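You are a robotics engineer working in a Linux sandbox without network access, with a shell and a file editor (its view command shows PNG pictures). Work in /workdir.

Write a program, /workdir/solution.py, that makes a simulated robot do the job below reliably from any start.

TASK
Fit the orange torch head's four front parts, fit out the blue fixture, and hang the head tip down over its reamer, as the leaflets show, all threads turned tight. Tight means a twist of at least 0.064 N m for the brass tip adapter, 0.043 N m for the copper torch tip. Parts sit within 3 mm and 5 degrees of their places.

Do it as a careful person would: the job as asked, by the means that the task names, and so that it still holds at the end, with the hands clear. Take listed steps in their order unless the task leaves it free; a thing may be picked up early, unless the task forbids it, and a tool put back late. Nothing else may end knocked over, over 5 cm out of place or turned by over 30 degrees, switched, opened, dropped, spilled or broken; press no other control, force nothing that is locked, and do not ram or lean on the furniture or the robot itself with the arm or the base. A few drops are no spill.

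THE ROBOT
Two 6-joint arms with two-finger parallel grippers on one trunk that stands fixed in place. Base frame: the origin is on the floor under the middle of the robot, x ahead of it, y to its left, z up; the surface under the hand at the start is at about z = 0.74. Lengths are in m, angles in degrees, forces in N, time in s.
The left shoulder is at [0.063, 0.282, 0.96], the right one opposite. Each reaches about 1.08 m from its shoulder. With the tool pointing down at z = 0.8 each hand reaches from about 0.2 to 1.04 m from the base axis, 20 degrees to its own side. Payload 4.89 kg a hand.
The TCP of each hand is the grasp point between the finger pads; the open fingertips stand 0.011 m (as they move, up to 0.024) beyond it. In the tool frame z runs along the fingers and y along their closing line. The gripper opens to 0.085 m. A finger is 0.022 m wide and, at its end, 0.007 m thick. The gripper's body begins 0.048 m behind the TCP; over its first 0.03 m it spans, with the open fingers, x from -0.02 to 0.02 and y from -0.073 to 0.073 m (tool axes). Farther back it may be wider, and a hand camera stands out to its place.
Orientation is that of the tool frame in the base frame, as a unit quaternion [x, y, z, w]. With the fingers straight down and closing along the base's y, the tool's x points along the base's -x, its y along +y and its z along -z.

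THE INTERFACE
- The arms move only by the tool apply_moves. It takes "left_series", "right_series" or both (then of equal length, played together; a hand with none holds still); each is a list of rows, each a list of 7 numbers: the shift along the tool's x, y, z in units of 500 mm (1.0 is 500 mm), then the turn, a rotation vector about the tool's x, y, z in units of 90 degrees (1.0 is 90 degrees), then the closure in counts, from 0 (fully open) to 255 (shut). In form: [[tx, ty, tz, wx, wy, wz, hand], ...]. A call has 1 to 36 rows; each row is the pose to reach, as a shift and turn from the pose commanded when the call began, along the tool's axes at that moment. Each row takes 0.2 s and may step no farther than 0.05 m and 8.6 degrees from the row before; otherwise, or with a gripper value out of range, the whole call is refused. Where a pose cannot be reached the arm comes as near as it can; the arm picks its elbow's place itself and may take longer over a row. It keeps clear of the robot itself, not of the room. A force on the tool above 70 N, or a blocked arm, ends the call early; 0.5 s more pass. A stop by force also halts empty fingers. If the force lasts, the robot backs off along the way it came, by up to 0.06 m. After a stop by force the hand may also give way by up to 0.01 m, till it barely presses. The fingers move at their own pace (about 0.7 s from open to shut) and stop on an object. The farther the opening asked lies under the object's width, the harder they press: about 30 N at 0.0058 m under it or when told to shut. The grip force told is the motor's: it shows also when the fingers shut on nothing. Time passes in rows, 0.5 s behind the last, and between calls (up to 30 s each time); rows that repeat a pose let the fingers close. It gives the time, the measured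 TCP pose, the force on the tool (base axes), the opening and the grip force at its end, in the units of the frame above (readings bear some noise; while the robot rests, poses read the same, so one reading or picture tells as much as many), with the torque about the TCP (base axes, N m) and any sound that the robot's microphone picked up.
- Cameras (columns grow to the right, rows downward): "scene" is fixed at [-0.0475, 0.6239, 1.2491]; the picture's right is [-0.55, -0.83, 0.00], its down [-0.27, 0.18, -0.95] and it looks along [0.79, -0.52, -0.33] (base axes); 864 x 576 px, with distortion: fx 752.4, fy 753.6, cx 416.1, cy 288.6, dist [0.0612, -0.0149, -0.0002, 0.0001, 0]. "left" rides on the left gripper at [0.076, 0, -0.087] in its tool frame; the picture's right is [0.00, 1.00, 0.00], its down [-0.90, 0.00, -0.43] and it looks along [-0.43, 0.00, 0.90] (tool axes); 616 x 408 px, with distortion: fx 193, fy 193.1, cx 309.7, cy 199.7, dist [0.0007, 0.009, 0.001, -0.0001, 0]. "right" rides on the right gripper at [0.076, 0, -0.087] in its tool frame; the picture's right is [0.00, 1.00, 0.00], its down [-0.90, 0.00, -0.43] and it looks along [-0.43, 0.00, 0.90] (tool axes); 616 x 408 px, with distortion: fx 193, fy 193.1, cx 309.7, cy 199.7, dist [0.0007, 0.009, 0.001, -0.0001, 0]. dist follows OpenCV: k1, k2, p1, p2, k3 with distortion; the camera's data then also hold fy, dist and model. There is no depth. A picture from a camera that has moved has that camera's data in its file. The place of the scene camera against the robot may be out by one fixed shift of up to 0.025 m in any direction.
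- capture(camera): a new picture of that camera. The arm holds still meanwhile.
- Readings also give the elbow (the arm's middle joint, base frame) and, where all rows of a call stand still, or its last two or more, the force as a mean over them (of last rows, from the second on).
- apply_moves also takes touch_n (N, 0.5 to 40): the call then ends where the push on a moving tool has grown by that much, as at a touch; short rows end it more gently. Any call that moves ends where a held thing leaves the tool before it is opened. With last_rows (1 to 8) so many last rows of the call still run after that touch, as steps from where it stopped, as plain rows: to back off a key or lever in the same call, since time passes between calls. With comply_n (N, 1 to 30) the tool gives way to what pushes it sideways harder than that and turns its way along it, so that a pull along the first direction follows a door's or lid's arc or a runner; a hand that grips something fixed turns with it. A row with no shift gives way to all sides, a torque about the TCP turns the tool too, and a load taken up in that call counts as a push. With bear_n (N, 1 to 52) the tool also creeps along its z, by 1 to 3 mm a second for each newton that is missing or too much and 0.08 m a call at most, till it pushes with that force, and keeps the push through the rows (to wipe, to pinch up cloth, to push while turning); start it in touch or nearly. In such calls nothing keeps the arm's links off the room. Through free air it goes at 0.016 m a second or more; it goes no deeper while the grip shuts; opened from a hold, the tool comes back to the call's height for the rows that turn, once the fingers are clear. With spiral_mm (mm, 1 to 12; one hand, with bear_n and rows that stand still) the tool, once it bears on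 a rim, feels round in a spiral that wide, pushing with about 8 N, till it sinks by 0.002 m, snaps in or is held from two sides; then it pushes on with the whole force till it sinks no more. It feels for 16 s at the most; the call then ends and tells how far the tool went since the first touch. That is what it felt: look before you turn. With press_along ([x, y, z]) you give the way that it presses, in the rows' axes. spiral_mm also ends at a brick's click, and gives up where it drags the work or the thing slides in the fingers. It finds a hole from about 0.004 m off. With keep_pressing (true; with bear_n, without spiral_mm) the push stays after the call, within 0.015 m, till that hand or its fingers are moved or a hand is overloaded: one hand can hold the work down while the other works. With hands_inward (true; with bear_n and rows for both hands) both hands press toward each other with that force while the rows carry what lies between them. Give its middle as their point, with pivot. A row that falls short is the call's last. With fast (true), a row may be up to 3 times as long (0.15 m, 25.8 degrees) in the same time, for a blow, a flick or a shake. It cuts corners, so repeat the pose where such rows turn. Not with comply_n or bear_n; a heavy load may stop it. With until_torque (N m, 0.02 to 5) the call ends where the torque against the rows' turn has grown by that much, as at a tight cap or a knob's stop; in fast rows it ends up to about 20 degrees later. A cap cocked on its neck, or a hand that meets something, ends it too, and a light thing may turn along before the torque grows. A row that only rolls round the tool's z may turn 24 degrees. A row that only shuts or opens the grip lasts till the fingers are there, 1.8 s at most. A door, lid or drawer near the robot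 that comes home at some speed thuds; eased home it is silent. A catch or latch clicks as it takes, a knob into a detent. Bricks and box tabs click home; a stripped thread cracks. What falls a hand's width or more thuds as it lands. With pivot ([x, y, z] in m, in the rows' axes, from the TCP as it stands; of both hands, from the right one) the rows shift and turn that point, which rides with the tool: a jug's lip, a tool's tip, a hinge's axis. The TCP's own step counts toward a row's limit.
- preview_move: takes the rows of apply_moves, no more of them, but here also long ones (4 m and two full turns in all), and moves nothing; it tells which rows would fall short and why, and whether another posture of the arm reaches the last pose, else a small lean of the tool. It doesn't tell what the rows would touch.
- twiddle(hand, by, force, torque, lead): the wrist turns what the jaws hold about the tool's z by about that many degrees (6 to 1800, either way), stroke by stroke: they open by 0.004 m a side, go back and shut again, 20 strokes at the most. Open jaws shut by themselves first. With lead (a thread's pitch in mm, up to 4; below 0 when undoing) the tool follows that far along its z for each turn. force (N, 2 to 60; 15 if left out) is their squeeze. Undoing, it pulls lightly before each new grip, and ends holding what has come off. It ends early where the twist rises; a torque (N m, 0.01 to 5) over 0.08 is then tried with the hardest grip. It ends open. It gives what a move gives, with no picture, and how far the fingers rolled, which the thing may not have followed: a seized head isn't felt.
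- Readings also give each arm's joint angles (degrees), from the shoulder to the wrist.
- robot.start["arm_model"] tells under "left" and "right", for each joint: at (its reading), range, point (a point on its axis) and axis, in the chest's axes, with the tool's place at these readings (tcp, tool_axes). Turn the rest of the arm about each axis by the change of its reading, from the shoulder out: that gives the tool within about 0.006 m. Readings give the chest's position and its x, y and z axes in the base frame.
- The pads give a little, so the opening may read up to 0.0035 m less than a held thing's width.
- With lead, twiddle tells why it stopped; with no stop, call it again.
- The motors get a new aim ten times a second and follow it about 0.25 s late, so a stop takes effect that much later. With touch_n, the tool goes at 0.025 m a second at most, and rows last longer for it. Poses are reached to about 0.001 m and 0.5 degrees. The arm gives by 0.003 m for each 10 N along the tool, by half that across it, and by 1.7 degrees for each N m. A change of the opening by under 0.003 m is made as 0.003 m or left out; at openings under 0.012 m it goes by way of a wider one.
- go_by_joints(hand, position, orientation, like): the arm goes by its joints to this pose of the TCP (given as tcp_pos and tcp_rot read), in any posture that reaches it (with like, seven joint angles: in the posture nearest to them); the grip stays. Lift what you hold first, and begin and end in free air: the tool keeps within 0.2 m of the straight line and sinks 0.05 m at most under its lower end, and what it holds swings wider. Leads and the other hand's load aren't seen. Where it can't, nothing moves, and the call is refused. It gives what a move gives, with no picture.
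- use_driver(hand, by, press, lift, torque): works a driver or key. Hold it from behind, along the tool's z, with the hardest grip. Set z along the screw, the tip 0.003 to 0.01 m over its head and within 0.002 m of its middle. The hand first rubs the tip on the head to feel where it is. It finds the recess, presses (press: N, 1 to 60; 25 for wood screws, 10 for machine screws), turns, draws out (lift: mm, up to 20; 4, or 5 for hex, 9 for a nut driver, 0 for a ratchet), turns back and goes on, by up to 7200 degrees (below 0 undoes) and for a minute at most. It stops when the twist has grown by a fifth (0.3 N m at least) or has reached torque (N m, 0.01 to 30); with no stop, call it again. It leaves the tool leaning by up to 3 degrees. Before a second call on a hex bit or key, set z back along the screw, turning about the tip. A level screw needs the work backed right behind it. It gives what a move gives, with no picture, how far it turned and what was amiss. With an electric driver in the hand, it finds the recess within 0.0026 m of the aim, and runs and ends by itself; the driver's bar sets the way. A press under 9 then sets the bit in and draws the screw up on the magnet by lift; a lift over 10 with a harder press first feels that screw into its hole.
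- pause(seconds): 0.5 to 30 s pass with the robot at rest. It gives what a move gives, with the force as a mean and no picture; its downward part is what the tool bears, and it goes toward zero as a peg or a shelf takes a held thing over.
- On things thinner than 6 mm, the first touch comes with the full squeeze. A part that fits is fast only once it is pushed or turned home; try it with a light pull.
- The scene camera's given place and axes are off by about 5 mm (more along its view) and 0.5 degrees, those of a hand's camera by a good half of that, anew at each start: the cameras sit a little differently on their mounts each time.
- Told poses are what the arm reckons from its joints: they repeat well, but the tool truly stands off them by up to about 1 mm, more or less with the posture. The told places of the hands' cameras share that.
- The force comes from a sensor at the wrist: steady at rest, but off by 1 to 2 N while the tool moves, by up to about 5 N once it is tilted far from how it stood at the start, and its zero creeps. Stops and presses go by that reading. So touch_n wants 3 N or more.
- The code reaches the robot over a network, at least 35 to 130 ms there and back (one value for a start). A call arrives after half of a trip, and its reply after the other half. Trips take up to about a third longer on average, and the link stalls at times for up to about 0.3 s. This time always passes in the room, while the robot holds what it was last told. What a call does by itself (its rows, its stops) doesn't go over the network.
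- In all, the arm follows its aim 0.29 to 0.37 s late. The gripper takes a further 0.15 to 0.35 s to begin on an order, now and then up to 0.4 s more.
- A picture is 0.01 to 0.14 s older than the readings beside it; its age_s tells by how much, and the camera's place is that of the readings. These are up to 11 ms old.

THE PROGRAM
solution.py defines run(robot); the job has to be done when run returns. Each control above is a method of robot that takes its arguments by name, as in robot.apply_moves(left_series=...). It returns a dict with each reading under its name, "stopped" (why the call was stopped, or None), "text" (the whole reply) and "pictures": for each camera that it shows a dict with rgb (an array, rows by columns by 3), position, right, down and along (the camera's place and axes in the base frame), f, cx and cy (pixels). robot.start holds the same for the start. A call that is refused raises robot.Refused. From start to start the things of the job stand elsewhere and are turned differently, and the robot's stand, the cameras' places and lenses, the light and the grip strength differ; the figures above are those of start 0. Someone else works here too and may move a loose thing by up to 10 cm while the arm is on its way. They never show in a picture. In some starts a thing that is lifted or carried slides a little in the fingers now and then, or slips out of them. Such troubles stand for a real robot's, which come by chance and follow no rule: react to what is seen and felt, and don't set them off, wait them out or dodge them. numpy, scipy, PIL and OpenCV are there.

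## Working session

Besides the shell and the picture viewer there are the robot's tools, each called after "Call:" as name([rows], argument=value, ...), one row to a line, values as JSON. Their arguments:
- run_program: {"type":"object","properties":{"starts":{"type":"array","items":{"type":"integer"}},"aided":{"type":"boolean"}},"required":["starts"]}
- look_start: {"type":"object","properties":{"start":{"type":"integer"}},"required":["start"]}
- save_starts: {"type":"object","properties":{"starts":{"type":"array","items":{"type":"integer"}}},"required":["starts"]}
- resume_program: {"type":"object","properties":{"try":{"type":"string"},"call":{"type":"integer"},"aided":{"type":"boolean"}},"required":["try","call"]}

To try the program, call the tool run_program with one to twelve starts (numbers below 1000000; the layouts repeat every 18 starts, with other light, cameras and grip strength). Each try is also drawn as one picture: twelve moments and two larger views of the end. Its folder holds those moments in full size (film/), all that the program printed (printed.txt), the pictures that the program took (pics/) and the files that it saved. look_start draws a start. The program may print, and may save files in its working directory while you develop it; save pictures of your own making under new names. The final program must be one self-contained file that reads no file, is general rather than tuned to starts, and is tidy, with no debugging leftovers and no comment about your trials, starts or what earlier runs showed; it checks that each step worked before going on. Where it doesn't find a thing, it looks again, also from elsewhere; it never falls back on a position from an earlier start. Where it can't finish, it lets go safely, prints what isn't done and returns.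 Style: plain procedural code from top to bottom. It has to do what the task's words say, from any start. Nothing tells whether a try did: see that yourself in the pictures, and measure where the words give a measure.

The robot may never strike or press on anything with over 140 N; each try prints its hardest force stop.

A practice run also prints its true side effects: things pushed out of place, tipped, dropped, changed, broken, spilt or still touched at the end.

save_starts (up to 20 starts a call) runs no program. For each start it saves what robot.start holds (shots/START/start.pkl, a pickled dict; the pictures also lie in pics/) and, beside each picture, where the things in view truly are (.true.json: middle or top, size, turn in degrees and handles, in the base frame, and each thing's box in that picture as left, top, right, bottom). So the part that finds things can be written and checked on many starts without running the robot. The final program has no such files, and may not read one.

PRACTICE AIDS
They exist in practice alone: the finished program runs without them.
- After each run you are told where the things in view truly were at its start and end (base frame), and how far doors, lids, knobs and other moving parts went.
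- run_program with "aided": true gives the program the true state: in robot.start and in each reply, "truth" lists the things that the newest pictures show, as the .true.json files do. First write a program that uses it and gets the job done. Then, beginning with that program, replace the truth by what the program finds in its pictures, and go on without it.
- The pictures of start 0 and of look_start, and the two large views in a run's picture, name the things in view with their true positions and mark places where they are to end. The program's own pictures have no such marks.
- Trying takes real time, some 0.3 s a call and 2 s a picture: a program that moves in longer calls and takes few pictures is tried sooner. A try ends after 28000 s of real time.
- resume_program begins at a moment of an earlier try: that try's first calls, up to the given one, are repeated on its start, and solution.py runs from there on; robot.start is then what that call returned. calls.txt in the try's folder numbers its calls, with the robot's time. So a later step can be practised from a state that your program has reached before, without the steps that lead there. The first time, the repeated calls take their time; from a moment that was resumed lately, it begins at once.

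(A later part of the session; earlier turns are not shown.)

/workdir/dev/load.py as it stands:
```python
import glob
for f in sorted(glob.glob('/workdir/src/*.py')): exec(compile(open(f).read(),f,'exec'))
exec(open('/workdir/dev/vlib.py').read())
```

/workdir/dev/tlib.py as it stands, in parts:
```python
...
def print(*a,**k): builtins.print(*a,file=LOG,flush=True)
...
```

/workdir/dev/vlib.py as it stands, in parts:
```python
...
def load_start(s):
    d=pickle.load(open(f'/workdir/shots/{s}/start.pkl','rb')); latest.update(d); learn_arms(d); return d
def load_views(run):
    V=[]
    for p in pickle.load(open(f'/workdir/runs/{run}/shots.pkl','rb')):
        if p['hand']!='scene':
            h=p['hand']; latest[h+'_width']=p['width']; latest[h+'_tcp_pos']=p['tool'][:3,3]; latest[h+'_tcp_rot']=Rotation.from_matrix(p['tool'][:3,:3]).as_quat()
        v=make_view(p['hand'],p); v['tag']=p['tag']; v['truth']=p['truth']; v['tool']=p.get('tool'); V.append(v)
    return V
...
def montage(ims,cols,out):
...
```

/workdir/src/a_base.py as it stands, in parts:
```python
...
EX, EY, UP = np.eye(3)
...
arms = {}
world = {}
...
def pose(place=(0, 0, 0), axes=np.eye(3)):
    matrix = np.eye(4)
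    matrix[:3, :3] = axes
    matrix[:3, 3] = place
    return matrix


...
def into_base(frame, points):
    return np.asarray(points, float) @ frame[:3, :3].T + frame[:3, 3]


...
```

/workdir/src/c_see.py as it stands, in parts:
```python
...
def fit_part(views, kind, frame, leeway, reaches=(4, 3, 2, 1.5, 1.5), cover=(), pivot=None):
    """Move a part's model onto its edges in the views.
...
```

```bash
cd /workdir; ls -d runs/* | tail -1; grep -v '^above\|^down\|^lifted' $(ls -d runs/* | tail -1)/log.txt
```

```text
runs/009_start0
opened #37 t 165.7 l [0.7758, 0.1839, 0.9779] F [-0.1, -0.5, -0.6] w 0.0244 g 0.2 
  AFTER adapter 0.74 TRUE [0.775, 0.185, 0.958] yaw 148.0 tilt 0 est [0.7748 0.1836 0.9568] tilt 0.9
MARK adapter done 39
  fit 0.9 TRUE [0.87, 0.283, 0.751] yaw 155.0 tilt 0 est [0.8702 0.2817 0.749 ] tilt 0.0
   settle [ 1.  -0.  -0.1  2.  -0.2  2.3]
   settle [-0.2 -0.4 -0.7  2.  -0.2  2.3]
   settle [-0.3  0.3  0.4  2.  -0.2  2.3]
shut #46 t 177.6 l [0.87, 0.2817, 0.7677] F [0.1, -0.2, -0.2] w 0.0192 g 29.3 
  inhand 0.85 [-0.7 -0.3 29.7] [-0.2  0.  29.7] TRUE [0.774, 0.185, 0.996] yaw 165.0 tilt 1 est [0.7744 0.1837 0.9942] tilt 1.0
  free [-0.9 -0.5 30. ] [ 0.013 -0.008 -1.   ]
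  target 0.62 [0.7742 0.184  0.972 ] [0.7743 0.1833 0.972 ]
   settle [ 0.4  0.8  0.7 -3.5  2.9  0.1]
   settle [-0.4  0.1 -0.6 -3.5  2.9  0.1]
MARK diffuser hover 51
touch #52 t 185.9 l [0.7737, 0.1837, 1.002] F [-0.2, -0.7, 0.7] w 0.0192 g 30.3 ['stopped in row 3 (left hand): TOUCH']
  depth [-0.2 -0.1  0.3]
TRUE [0.774, 0.184, 0.985] yaw 165.0 tilt 0 est [0.7742 0.1832 0.9833] tilt 0.3
bear 8 {'spiral_mm': 3} #54 t 203.5 l [0.7743, 0.1813, 1.0021] F [-0.7, 1.7, 7.6] w 0.0192 g 30.0 ['the left tool went since the first touch: [0.0006, -0.0024, 0.0003]']
  depth [ 0.4 -2.5  0.4]
touch #55 t 204.7 l [0.7738, 0.1803, 1.002] F [-0.6, -1.1, -0.1] w 0.0192 g 29.8 ['stopped in row 3 (left hand): TOUCH']
  depth [-0.1 -3.5  0.3]
bear 6 {} #56 t 206.1 l [0.7738, 0.1805, 1.0019] F [-1.0, -0.2, 7.7] w 0.0192 g 29.8 
  depth [-0.1 -3.3  0.2]
bear 12 {} #57 t 207.6 l [0.7739, 0.1805, 1.0019] F [-1.7, -0.1, 11.2] w 0.0192 g 29.5 
  depth [-0.  -3.3  0.2]
bear 18 {} #58 t 208.9 l [0.7741, 0.1804, 1.0018] F [-2.4, -0.2, 18.6] w 0.0192 g 29.9 
  depth [ 0.2 -3.4  0.1]
bear 26 {} #59 t 210.3 l [0.7741, 0.1802, 0.9985] F [-2.2, 0.5, 21.0] w 0.0192 g 29.8 
  depth [ 0.2 -3.6 -3.2]
back #60 t 211.3 l [0.7738, 0.1802, 0.9985] F [0.3, 0.7, 19.2] w 0.0192 g 30.0 
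opened #61 t 213.5 l [0.774, 0.1802, 0.9986] F [0.0, -0.4, 0.3] w 0.0316 g 0.0 
  AFTER diffuser 0.16 TRUE [0.783, 0.138, 0.767] yaw 37.0 tilt 84 est [0.7744 0.1797 0.9809] tilt 0.6
MARK diffuser done 63
  fit 0.89 TRUE [0.83, 0.375, 0.766] yaw -90.0 tilt 0 est [0.8302 0.3736 0.764 ] tilt 0.0
   settle [-0.3 -0.2 -0.4 -1.9 -0.5 -6. ]
shut #68 t 223.6 l [0.8303, 0.3733, 0.7842] F [-0.4, 0.1, 0.2] w 0.0096 g 29.8 
  inhand 0.57 [-0.3  0.1 34.6] [ 0.1  0.  34.7] TRUE [0.772, 0.185, 1.001] yaw -30.0 tilt 1 est [0.7719 0.1843 0.9982] tilt 0.3
  free [-0.2  0.2 34.4] [-0.003 -0.    -1.   ]
  target 0.67 [0.7742 0.184  0.972 ] [0.7748 0.1829 0.972 ]
   settle [-0.4  0.1 -0.5 -5.2 -2.6  0. ]
MARK tip hover 72
touch #73 t 231.0 l [0.7754, 0.1824, 1.003] F [-0.4, 0.1, -4.2] w 0.0096 g 29.9 ['stopped in row 4 (left hand): TOUCH']
  depth [ 0.5 -0.1 -3.7]
TRUE [0.775, 0.184, 0.987] yaw -30.0 tilt 0 est [0.7753 0.1829 0.9829] tilt 0.1
MARK tip on 74
twiddle #75 t 296.7 l [0.7763, 0.1828, 1.0028] F [-0.2, -0.1, -0.1] w 0.0156 g 0.1 ['fingers rolled: 1150.0', 'strokes: 7']
[ 1.4  0.3 -3.9]
opened #76 t 298.1 l [0.7763, 0.1828, 1.0028] F [-0.4, -0.2, 0.1] w 0.0223 g 0.1 
  AFTER tip 0.78 TRUE [0.775, 0.185, 0.982] yaw -100.0 tilt 0 est [0.7759 0.1831 0.9823] tilt 0.4
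MARK tip done 78
  fit 0.7 TRUE [0.672, 0.211, 0.776] yaw -141.0 tilt 0 est [0.6723 0.2096 0.774 ] tilt 0.0
   settle [ 0.5 -0.   0.1  0.3  6.  -1.3]
   settle [-0.3 -0.5 -0.2 -1.6  8.1 -3.3]
   settle [-0.3 -0.5 -0.1 -1.6  8.1 -3.3]
shut #86 t 315.6 l [0.6724, 0.2087, 0.79] F [-0.3, -0.2, -0.2] w 0.026 g 29.8 
  inhand 0.88 [ 1.  -0.6 51.6] [ 0.6  0.  52. ] TRUE [0.773, 0.185, 1.044] yaw -135.0 tilt 0 est [0.7739 0.184  1.0419] tilt 1.0
  free [ 1.5 -0.8 50.6] [-0.008  0.001 -1.   ]
  target 0.66 [0.7742 0.184  0.994 ] [0.7743 0.1829 0.994 ]
   settle [ 0.1  0.2  0.5  7.4  1.2 -0.1]
MARK nozzle hover 90
touch #91 t 326.9 l [0.7751, 0.1833, 0.9858] F [0.3, -0.2, -5.1] w 0.026 g 29.8 ['stopped in row 24 (left hand): TOUCH']
  depth [  0.6  -0.3 -59.8]
TRUE [0.775, 0.184, 0.972] yaw -135.0 tilt 1 est [0.7749 0.1828 0.9702] tilt 0.4
bear 6 {} #93 t 328.5 l [0.7752, 0.1834, 0.984] F [-0.9, 0.9, 4.8] w 0.026 g 29.4 
  depth [  0.7  -0.2 -61.6]
bear 12 {} #94 t 329.9 l [0.7753, 0.1836, 0.983] F [-1.5, 0.8, 9.3] w 0.026 g 29.9 
  depth [  0.8   0.  -62.6]
bear 18 {} #95 t 331.2 l [0.7759, 0.1831, 0.9812] F [-0.7, 1.9, 14.5] w 0.026 g 29.4 
  depth [  1.4  -0.5 -64.4]
bear 26 {} #96 t 332.6 l [0.7757, 0.1832, 0.9737] F [-0.6, 2.4, 14.3] w 0.026 g 30.3 ['heard: snap']
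  depth [  1.2  -0.4 -71.9]
opened #97 t 334.8 l [0.7756, 0.1834, 0.9736] F [0.2, -0.4, 0.5] w 0.0389 g 0.1 
  AFTER nozzle 0.86 TRUE [0.775, 0.185, 0.964] yaw -135.0 tilt 0 est [0.7756 0.1828 0.9614] tilt 0.5
MARK nozzle done 99
```

```bash
cd /workdir
cat > /tmp/t.py <<'EOF'
exec(open('dev/load.py').read())
D=np.load('runs/009_start0/scan.npy'); C=D[:,:3]*[-1,1,-1]; M=(D[:,3:]-[0.6,0.3,1.0])*1000
off=(M-C).mean(0); print(off,(M-C).std(0))
im=Image.new('RGB',(500,500),'white'); d=ImageDraw.Draw(im)
for c,m in zip(C[:46]+off,M[:46]):
    a=250+c[:2]*100; b=250+m[:2]*100; d.line([*a,*b],fill='gray'); d.ellipse([*(b-3),*(b+3)],fill='red')
ims=[im]
load_start(0); st=pickle.load(open('runs/009_start0/states.pkl','rb')); a,w=st[51]; arms.update(a); world.update(w)
V=load_views('009_start0'); print([v['tag'] for v in V])
for i in (0,2,3): ims.append(Image.fromarray(V[i]['rgb'][150:270,270:350]).resize((333,500),Image.BICUBIC))
montage(ims,4,'v/a.png')
H=world['things']['head']['frame']
V7=load_views('007_start0')
for v in [V7[7],V[0],V[2],V[3],V[4],V[6]]:
    print(v['tag'],*[into_base(fit_part([v],'head',H,[.003,.003,z,t,t,0],pivot=pose(into_base(H,UP*.18)))[0],UP*.18) for z,t in ((0,0),(.0003,.003),(.003,.003))])
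EOF
python3 /tmp/t.py
```

```text
[ 0.0815 -0.3234 -0.7328] [0.296  0.325  0.2843]
['after adapter', 'pre diffuser', 'hover diffuser', '', 'after diffuser', 'pre tip', 'hover tip', '', 'after tip', 'pre nozzle', 'hover nozzle', '', 'after nozzle']
(1499, 500)
hover adapter [0.7745 0.1835 0.934 ] [0.7746 0.1836 0.9341] [0.7742 0.1835 0.9357]
after adapter [0.7745 0.1833 0.934 ] [0.7745 0.1833 0.934 ] [0.7741 0.1833 0.9356]
hover diffuser [0.7743 0.1833 0.934 ] [0.7744 0.1833 0.934 ] [0.774  0.1833 0.936 ]
 [0.7743 0.1834 0.934 ] [0.7744 0.1834 0.934 ] [0.774  0.1834 0.9354]
after diffuser [0.7746 0.1834 0.934 ] [0.7746 0.1834 0.934 ] [0.7742 0.1834 0.9358]
hover tip [0.7749 0.183  0.934 ] [0.7749 0.1831 0.934 ] [0.7749 0.1827 0.9351]
```

View /workdir/v/a.png

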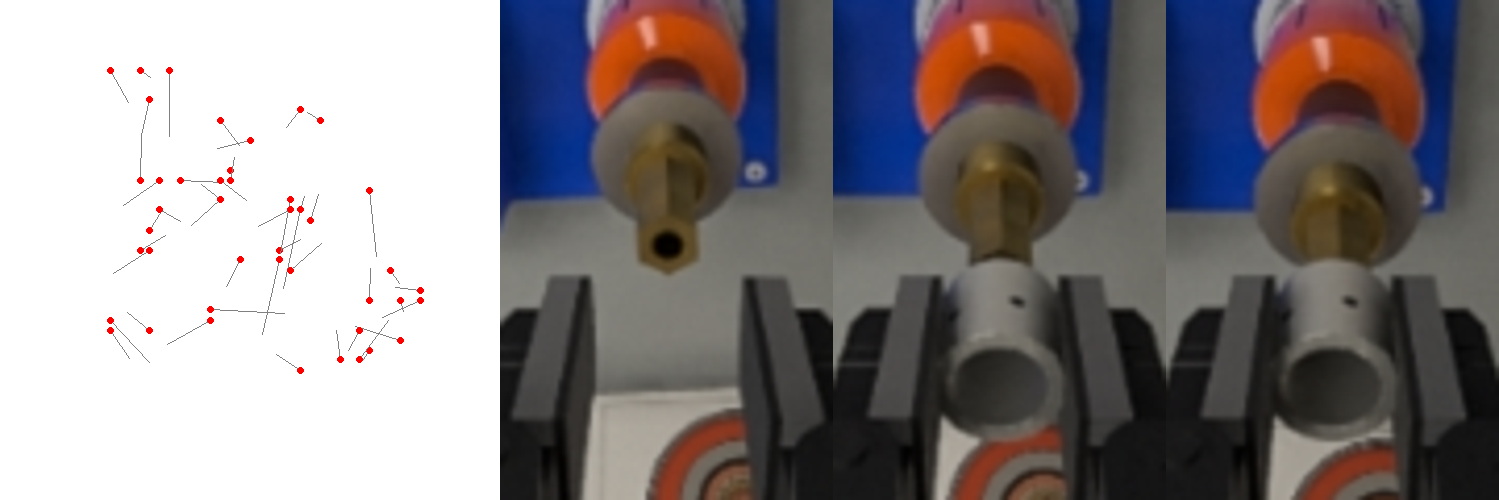

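```bash
cd /workdir && ls && wc -l src/*.py dev/*.py && cat src/a_base.py src/b_shapes.py
```

```text
dev
pics
runs
shots
solution.py
src
start0
v
  179 src/a_base.py
  179 src/b_shapes.py
  171 src/c_see.py
  173 src/d_move.py
   63 dev/fitfix.py
    3 dev/load.py
   11 dev/mont.py
   17 dev/p1.py
   55 dev/p2.py
   28 dev/p3.py
   35 dev/plib.py
   31 dev/tlib.py
   50 dev/vlib.py
   96 dev/x1.py
 1091 total
import functools

import cv2
import numpy as np
from scipy import ndimage
from scipy.spatial.transform import Rotation

HANDS = ("left", "right")
MM = 0.001
EX, EY, UP = np.eye(3)
FINGERS_DOWN = np.diag([-1.0, 1.0, -1.0])
WIDEST = 0.085

latest = {}
arms = {}
world = {}


class Trouble(Exception):
    """A step did not work out."""


# ---------------------------------------------------------------- poses

def unit(v):
    return v / np.maximum(np.linalg.norm(v, axis=-1, keepdims=True), 1e-12)


def turn(axis, degrees):
    return Rotation.from_rotvec(np.asarray(axis, float) * np.radians(degrees)).as_matrix()


def pose(place=(0, 0, 0), axes=np.eye(3)):
    matrix = np.eye(4)
    matrix[:3, :3] = axes
    matrix[:3, 3] = place
    return matrix


def inverse(frame):
    return pose(-frame[:3, :3].T @ frame[:3, 3], frame[:3, :3].T)


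def into_base(frame, points):
    return np.asarray(points, float) @ frame[:3, :3].T + frame[:3, 3]


def into_frame(frame, points):
    return (np.asarray(points, float) - frame[:3, 3]) @ frame[:3, :3]


def shifted(frame, shift):
    return pose(frame[:3, 3] + shift, frame[:3, :3])


def nudged(frame, change):
    """The frame shifted and turned along its own axes."""
    return frame @ pose(change[:3], Rotation.from_rotvec(change[3:]).as_matrix())


def difference(start, end):
    """Shift and rotation vector from one frame to another, in the first one's axes."""
    step = inverse(start) @ end
    return np.r_[step[:3, 3], Rotation.from_matrix(step[:3, :3]).as_rotvec()]


def angle_between(a, b):
    return np.degrees(np.arccos(np.clip(unit(a) @ unit(b), -1, 1)))


def angle_about(axis, a, b):
    """Signed angle in degrees from a to b, both square to the axis."""
    return np.degrees(np.arctan2(np.sum(np.cross(a, b) * axis, -1), np.sum(a * b, -1)))


def wrapped(degrees, period=360.0):
    return (degrees + period / 2) % period - period / 2


def tool_axes(yaw, pitch=0.0):
    """Fingers down, turned by yaw and leaning by pitch away from the camera's side."""
    return turn(UP, yaw) @ turn(EY, -pitch) @ FINGERS_DOWN


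def straight(start, end, step=0.04, degrees=7.5):
    """Poses along the straight way from start to end, without the start."""
    change = difference(start, end)
    count = int(max(1, np.ceil(np.linalg.norm(change[:3]) / step),
                    np.ceil(np.degrees(np.linalg.norm(change[3:])) / degrees)))
    return [nudged(start, change * k / count) for k in range(1, count + 1)]


# ---------------------------------------------------------------- the arms

def learn_arms(start):
    """Take the arms' joints and the cameras' mounts from the start's readings."""
    chest = pose(start["chest position"], np.array(start["chest axes"]).T)
    real = [0, 1, 3, 4, 5, 6]
    for hand in HANDS:
        model = start["arm_model"][hand]
        points = into_base(chest, np.array(model["point"])[real])
        axes = unit(np.array(model["axis"])[real] @ chest[:3, :3].T)
        tool = chest @ pose(model["tcp"], Rotation.from_matrix(np.array(model["tool_axes"]).T).as_matrix())
        arms[hand] = {
            "at": np.array(model["at"])[real], "range": np.array(model["range"])[real],
            "points": points, "axes": axes, "tool": tool,
            "tool_length": (tool[:3, 3] - points[4]) @ tool[:3, 2],
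            "mount": inverse(tool_pose(hand)) @ told_camera(start["pictures"][hand]),
            "correction": np.eye(4), "closure": 0, "load": None,
        }


def told_camera(picture):
    axes = np.array([picture["right"], picture["down"], picture["along"]], float).T
    return pose(picture["position"], Rotation.from_matrix(axes).as_matrix())


def tool_pose(hand):
    return pose(latest[hand + "_tcp_pos"], Rotation.from_quat(latest[hand + "_tcp_rot"]).as_matrix())


def other(hand):
    return HANDS[1 - HANDS.index(hand)]


def link_frames(hand, joints):
    """How each link has moved from where the arm model has it."""
    arm = arms[hand]
    turns = Rotation.from_rotvec(arm["axes"] * np.radians(joints - arm["at"])[:, None]).as_matrix()
    frames, total = [], np.eye(4)
    for point, axes in zip(arm["points"], turns):
        total = total @ pose(point - axes @ point, axes)
        frames.append(total)
    return frames


def pose_at(hand, joints):
    return link_frames(hand, joints)[-1] @ arms[hand]["tool"]


def joints_for(hand, tool):
    """Joint angles for a tool pose in the arm's starting posture, or None if it is out of reach."""
    arm = arms[hand]
    points, axes, home = arm["points"], arm["axes"], arm["tool"]
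    across = axes[1]
    wrist_home = home[:3, 3] - arm["tool_length"] * home[:3, 2]
    wrist = tool[:3, 3] - arm["tool_length"] * tool[:3, 2]
    offset = across @ (wrist_home - points[0])
    flat = (wrist - points[0]) * [1, 1, 0]
    if np.linalg.norm(flat) < abs(offset) + 0.08:
        return None
    ahead = unit((wrist_home - points[0] - offset * across) * [1, 1, 0])
    first = angle_about(axes[0], offset * across + np.sqrt(flat @ flat - offset ** 2) * ahead, flat)
    back = turn(axes[0], -first)
    wrist = points[0] + back @ (wrist - points[0])
    x, z = back @ tool[:3, 0], back @ tool[:3, 2]
    if abs(across @ z) > np.cos(np.radians(14)):
        return None
    fifth_axis = unit(np.cross(across, z)) * np.sign(np.cross(across, home[:3, 2]) @ axes[4])
    bend = angle_about(across, axes[4], fifth_axis)
    bent = turn(across, bend)
    fifth = angle_about(fifth_axis, bent @ home[:3, 2], z)
    sixth = angle_about(z * np.sign(axes[5] @ home[:3, 2]), turn(fifth_axis, fifth) @ bent @ home[:3, 0], x)
    in_plane = np.eye(3) - np.outer(across, across)
    upper, fore = in_plane @ (points[2] - points[1]), in_plane @ (points[3] - points[2])
    span = in_plane @ (wrist - bent @ (wrist_home - points[3]) - points[1])
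    a, b, c = np.linalg.norm([upper, fore, span], axis=1)
    if not 0.17 < c < a + b - 0.012:
        return None
    elbow_home = angle_about(across, upper, fore)
    elbow = np.sign(elbow_home) * np.degrees(np.arccos((c * c - a * a - b * b) / (2 * a * b))) - elbow_home
    second = angle_about(across, upper + turn(across, elbow) @ fore, span)
    joints = arm["at"] + [first, second, elbow * np.sign(axes[2] @ across),
                          (bend - second - elbow) * np.sign(axes[3] @ across), fifth, sixth]
    middle = arm["range"].mean(1)
    joints = middle + wrapped(joints - middle)
    if np.any(joints < arm["range"][:, 0] + 3) or np.any(joints > arm["range"][:, 1] - 3):
        return None
    return joints


# ---------------------------------------------------------------- the fixture (mm, from the head holder's foot on the table)

PLATE = (-85, 85, -335, 50, 16)
BLOCK = (-20, 75, -227, -77, 66)
SPINDLE = (25, -120, 86.5)
STUD = (25, -197, 81.5)
RING = (47, -285, 38)
FRAME = (-43, -287, 26)
PEGS = [(-60, -90, 39), (-60, -147, 39), (-60, -204, 39)]
HOLDER = (0, 0, 27.7)


def circle(middle, radius, count=24):
    """Points of a level circle and its tangents, anticlockwise; a negative radius runs clockwise."""
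    angles = np.arange(count) * 2 * np.pi / count
    spokes = np.c_[np.cos(angles), np.sin(angles), np.zeros(count)]
    return np.c_[(middle + abs(radius) * spokes) * MM, np.sign(radius) * np.cross(UP, spokes)]


def segment(start, end, count):
    start, end = np.array([start, end], float)
    share = (np.arange(count)[:, None] + 1) / (count + 1)
    return np.c_[(start + (end - start) * share) * MM, np.tile(unit(end - start), (count, 1))]


def polygon(corners, count=6):
    return np.vstack([segment(a, b, count) for a, b in zip(corners, np.roll(corners, -1, 0))])


def oblong(middle, half_x, half_y):
    return middle + np.array([[1, 1, 0], [-1, 1, 0], [-1, -1, 0], [1, -1, 0]]) * [half_x, half_y, 0]


def hexagon(middle, across_flats):
    return circle(middle, across_flats / np.sqrt(3), 6)[:, :3] / MM


# All these edges have bare metal or table on their left and blue paint or shade on their right.
FIXTURE_EDGES = np.vstack([
    circle(HOLDER, 34.1), polygon(hexagon(HOLDER, 46.7)[::-1], 3), circle(SPINDLE, -6, 12), circle(SPINDLE, 18.1),
    circle(STUD, 4.9, 8), circle(RING, 23.1), circle(RING, -19.6), *[circle(peg, 8.15, 12) for peg in PEGS],
    polygon(oblong(FRAME, 23.6, 28.65)), polygon(oblong(FRAME, 20.7, 25.7)[::-1]),
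    polygon(oblong((-47, 0, 16.7), 5.25, 31.2), 4), polygon(oblong((0, -142.5, 14.6), 84.5, 192.1)[::-1], 16)])


# ---------------------------------------------------------------- the parts

# Each part is a stack of sections along its own z, in mm: from, to, radius there and there,
# colour, and number of flats (with flats, the radius is that of the circle which touches them).
SECTIONS = {
    "head": [(0, 12, 22.8, 22.8, "grey", 6), (12, 34, 27, 27, "red", 0), (34, 50, 28, 28, "grey", 0),
             (50, 107, 26, 26, "copper", 0), (107, 118, 26, 17.6, "copper", 0), (118, 155, 12, 12, "dark", 0),
             (155, 160, 12.6, 12.6, "brass", 0), (160, 165, 12.1, 12.1, "dark", 0), (165, 171, 19, 19, "grey", 0),
             (171, 186, 10, 10, "brass", 0), (186, 194, 2.7, 2.7, "brass", 0)],
    "adapter": [(0, 32, 6, 6, "brass", 6)],
    "diffuser": [(0, 22, 10, 10, "grey", 0)],
    "tip": [(0, 7, 2.7, 2.7, "copper", 0), (7, 22, 4.8, 4.8, "copper", 6), (22, 29, 4.4, 2.4, "copper", 0)],
    "nozzle": [(0, 11, 13, 13, "grey", 0), (11, 46, 13.4, 13.4, "copper", 0), (46, 72, 13.4, 11.5, "copper", 0)],
    "reamer": [(0, 14, 5.3, 5.3, "dark", 0), (14, 21.7, 12.5, 12.5, "dark", 0), (21.7, 38, 6.6, 6.6, "grey", 0)],
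    "rest": [(0, 21.5, 26, 26, "grey", 0), (21.5, 80, 25, 25, "open", 0), (80, 120, 25.9, 25.9, "grey", 0)],
    "spray cup": [(0, 14, 10.9, 10.9, "brass", 0), (14, 26, 10.9, 17, "brass", 0)],
    "flask": [(0, 70, 19, 19, "grey", 0), (70, 78, 19, 10.4, "grey", 0), (78, 93, 10.8, 10.8, "red", 0)],
    "spatter cup": [(0, 34, 20, 20, "brass", 4)],
    "reserve": [(0, 46, 13.4, 13.4, "chrome", 0), (46, 72, 13.4, 11.5, "chrome", 0)],
}
# The mouths of the bores: height and radius.
MOUTHS = {"adapter": [(0, 3), (32, 3)], "diffuser": [(0, 7.25), (22, 7.25)], "nozzle": [(0, 10.5), (72, 8.25)],
          "rest": [(0, 20), (120, 16.3)], "spray cup": [(0, 5.5), (26, 13.9)], "spatter cup": [(34, 17.5)],
          "reserve": [(0, 10.5), (72, 8.25)]}
CUP_STRETCH = 5


def length_of(kind):
    return SECTIONS[kind][-1][1] * MM


def corners_of(z, radius, flats):
    middle = np.array([0, 0, z])
    return hexagon(middle, 2 * radius) if flats == 6 else oblong(middle, radius, radius + CUP_STRETCH)


def rim(z, radius, flats):
    if flats:
        return polygon(corners_of(z, radius, flats), 2 + int(radius / 4))
    return circle(np.array([0, 0, z]), radius, int(10 + 1.3 * radius))


@functools.cache
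def rims_of(kind):
    """The edges of a part that do not depend on where it is seen from; the last column marks a bore's mouth."""
    sections, found = SECTIONS[kind], []
    for below, (z0, z1, r0, r1, colour, flats), above in zip([None] + sections, sections, sections[1:] + [None]):
        if colour != "open":
            if below is None or abs(below[3] - r0) > 0.6:
                found.append(rim(z0, r0, flats))
            if above is None or abs(above[2] - r1) > 0.6 or above[4] != colour:
                found.append(rim(z1, r1, flats))
    mouths = [rim(z, radius, 4 * (kind == "spatter cup")) for z, radius in MOUTHS.get(kind, [])]
    return np.vstack([np.c_[edges, np.full(len(edges), k >= len(found))] for k, edges in enumerate(found + mouths)])


def inside(kind, points, margin=0.3):
    """Which points, given in the part's frame, lie within its outer shape."""
    x, y, z = np.moveaxis(np.asarray(points) / MM, -1, 0)
    spread = {0: np.hypot(x, y)}
    within = np.zeros(x.shape, bool)
    for z0, z1, r0, r1, _, flats in SECTIONS[kind]:
        if flats not in spread:
            spread[flats] = (np.maximum(abs(y), 0.866 * abs(x) + 0.5 * abs(y)) if flats == 6
                             else np.maximum(abs(x), abs(y) - CUP_STRETCH))
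        within |= (z > z0 + 0.05) & (z < z1 - 0.05) & (spread[flats] < r0 + (r1 - r0) * (z - z0) / (z1 - z0) - margin)
    return within


def unshaded(kind, points, eye):
    """Which points of a part its own body does not hide."""
    steps = np.array([1, 2, 4, 6, 9, 13, 18, 24, 32, 42, 55, 70, 90]) * MM
    return ~inside(kind, points[:, None] + unit(eye - points)[:, None] * steps[:, None]).any(1)


def outline(kind, eye):
    """The edges of a part that show from the eye, all in the part's frame."""
    sides = []
    ex, ey, ez = eye / MM
    for z0, z1, r0, r1, colour, flats in SECTIONS[kind]:
        count = int(1.8 * np.sqrt(z1 - z0)) - 2
        cosine = (r0 + (r1 - r0) / (z1 - z0) * (ez - z0)) / max(np.hypot(ex, ey), 1e-6)
        if flats:
            corners = corners_of(z0, r0, flats)
            facing = np.sum(np.cross(np.roll(corners, -1, 0) - corners, UP) * (eye / MM - corners), 1) > 0
            sides += [segment(corner, corner + UP * (z1 - z0), count) for corner in corners[facing != np.roll(facing, 1)]]
        elif colour != "open" and abs(cosine) < 0.97:
            for angle in np.arctan2(ey, ex) + np.array([-1, 1]) * np.arccos(cosine):
                spoke = np.array([np.cos(angle), np.sin(angle), 0])
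                sides.append(segment(r0 * spoke + z0 * UP, r1 * spoke + z1 * UP, count))
    edges = np.vstack([rims_of(kind)] + [np.c_[side, np.zeros(len(side))] for side in sides])
    return edges[unshaded(kind, edges[:, :3], eye)]


@functools.cache
def skin_of(kind):
    """Points spread over a part's sides, and the colour at each."""
    points, colours = [], []
    for z0, z1, r0, r1, colour, flats in SECTIONS[kind]:
        rings = int(np.ceil((z1 - z0) / (4 + max(r0, r1) / 4)))
        for share in (np.arange(rings) + 0.5) / rings:
            z, radius = z0 + share * (z1 - z0), r0 + share * (r1 - r0)
            ring = polygon(corners_of(z, radius, flats), 7 - flats) if flats else circle(z * UP, radius, 10)
            points.append(ring[:, :3])
            colours += [colour] * len(ring)
    return np.vstack(points), np.array(colours)


def hull_of(kind):
    """Balls of no size all over the part, for keeping it clear of other things."""
    points = np.vstack([skin_of(kind)[0], rims_of(kind)[::2, :3]])
    return np.c_[points, np.zeros(len(points))]


def solids_of(kind, frame):
    solids = []
    for z0, z1, r0, r1, _, flats in SECTIONS[kind]:
        across = [r0, r0 + CUP_STRETCH] if flats == 4 else [max(r0, r1) * (1.155 if flats else 1)]
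        solids.append((frame @ pose(UP * (z0 + z1) / 2 * MM), np.array(across + [(z1 - z0) / 2]) * MM))
    return solids


def box_solid(frame, x0, x1, y0, y1, top):
    return frame @ pose(np.array([x0 + x1, y0 + y1, top]) * MM / 2), np.array([x1 - x0, y1 - y0, top]) * MM / 2


def fixture_solids(frame):
    posts = [(HOLDER, 34), (SPINDLE, 19), (STUD, 5), (RING, 23)] + [(peg, 10) for peg in PEGS]
    return [box_solid(frame, *PLATE), box_solid(frame, *BLOCK),
            box_solid(frame, FRAME[0] - 24, FRAME[0] + 24, FRAME[1] - 29, FRAME[1] + 29, FRAME[2]),
            *[(frame @ pose(np.array([x, y, top / 2]) * MM), np.array([radius, top / 2]) * MM)
              for (x, y, top), radius in posts]]
```

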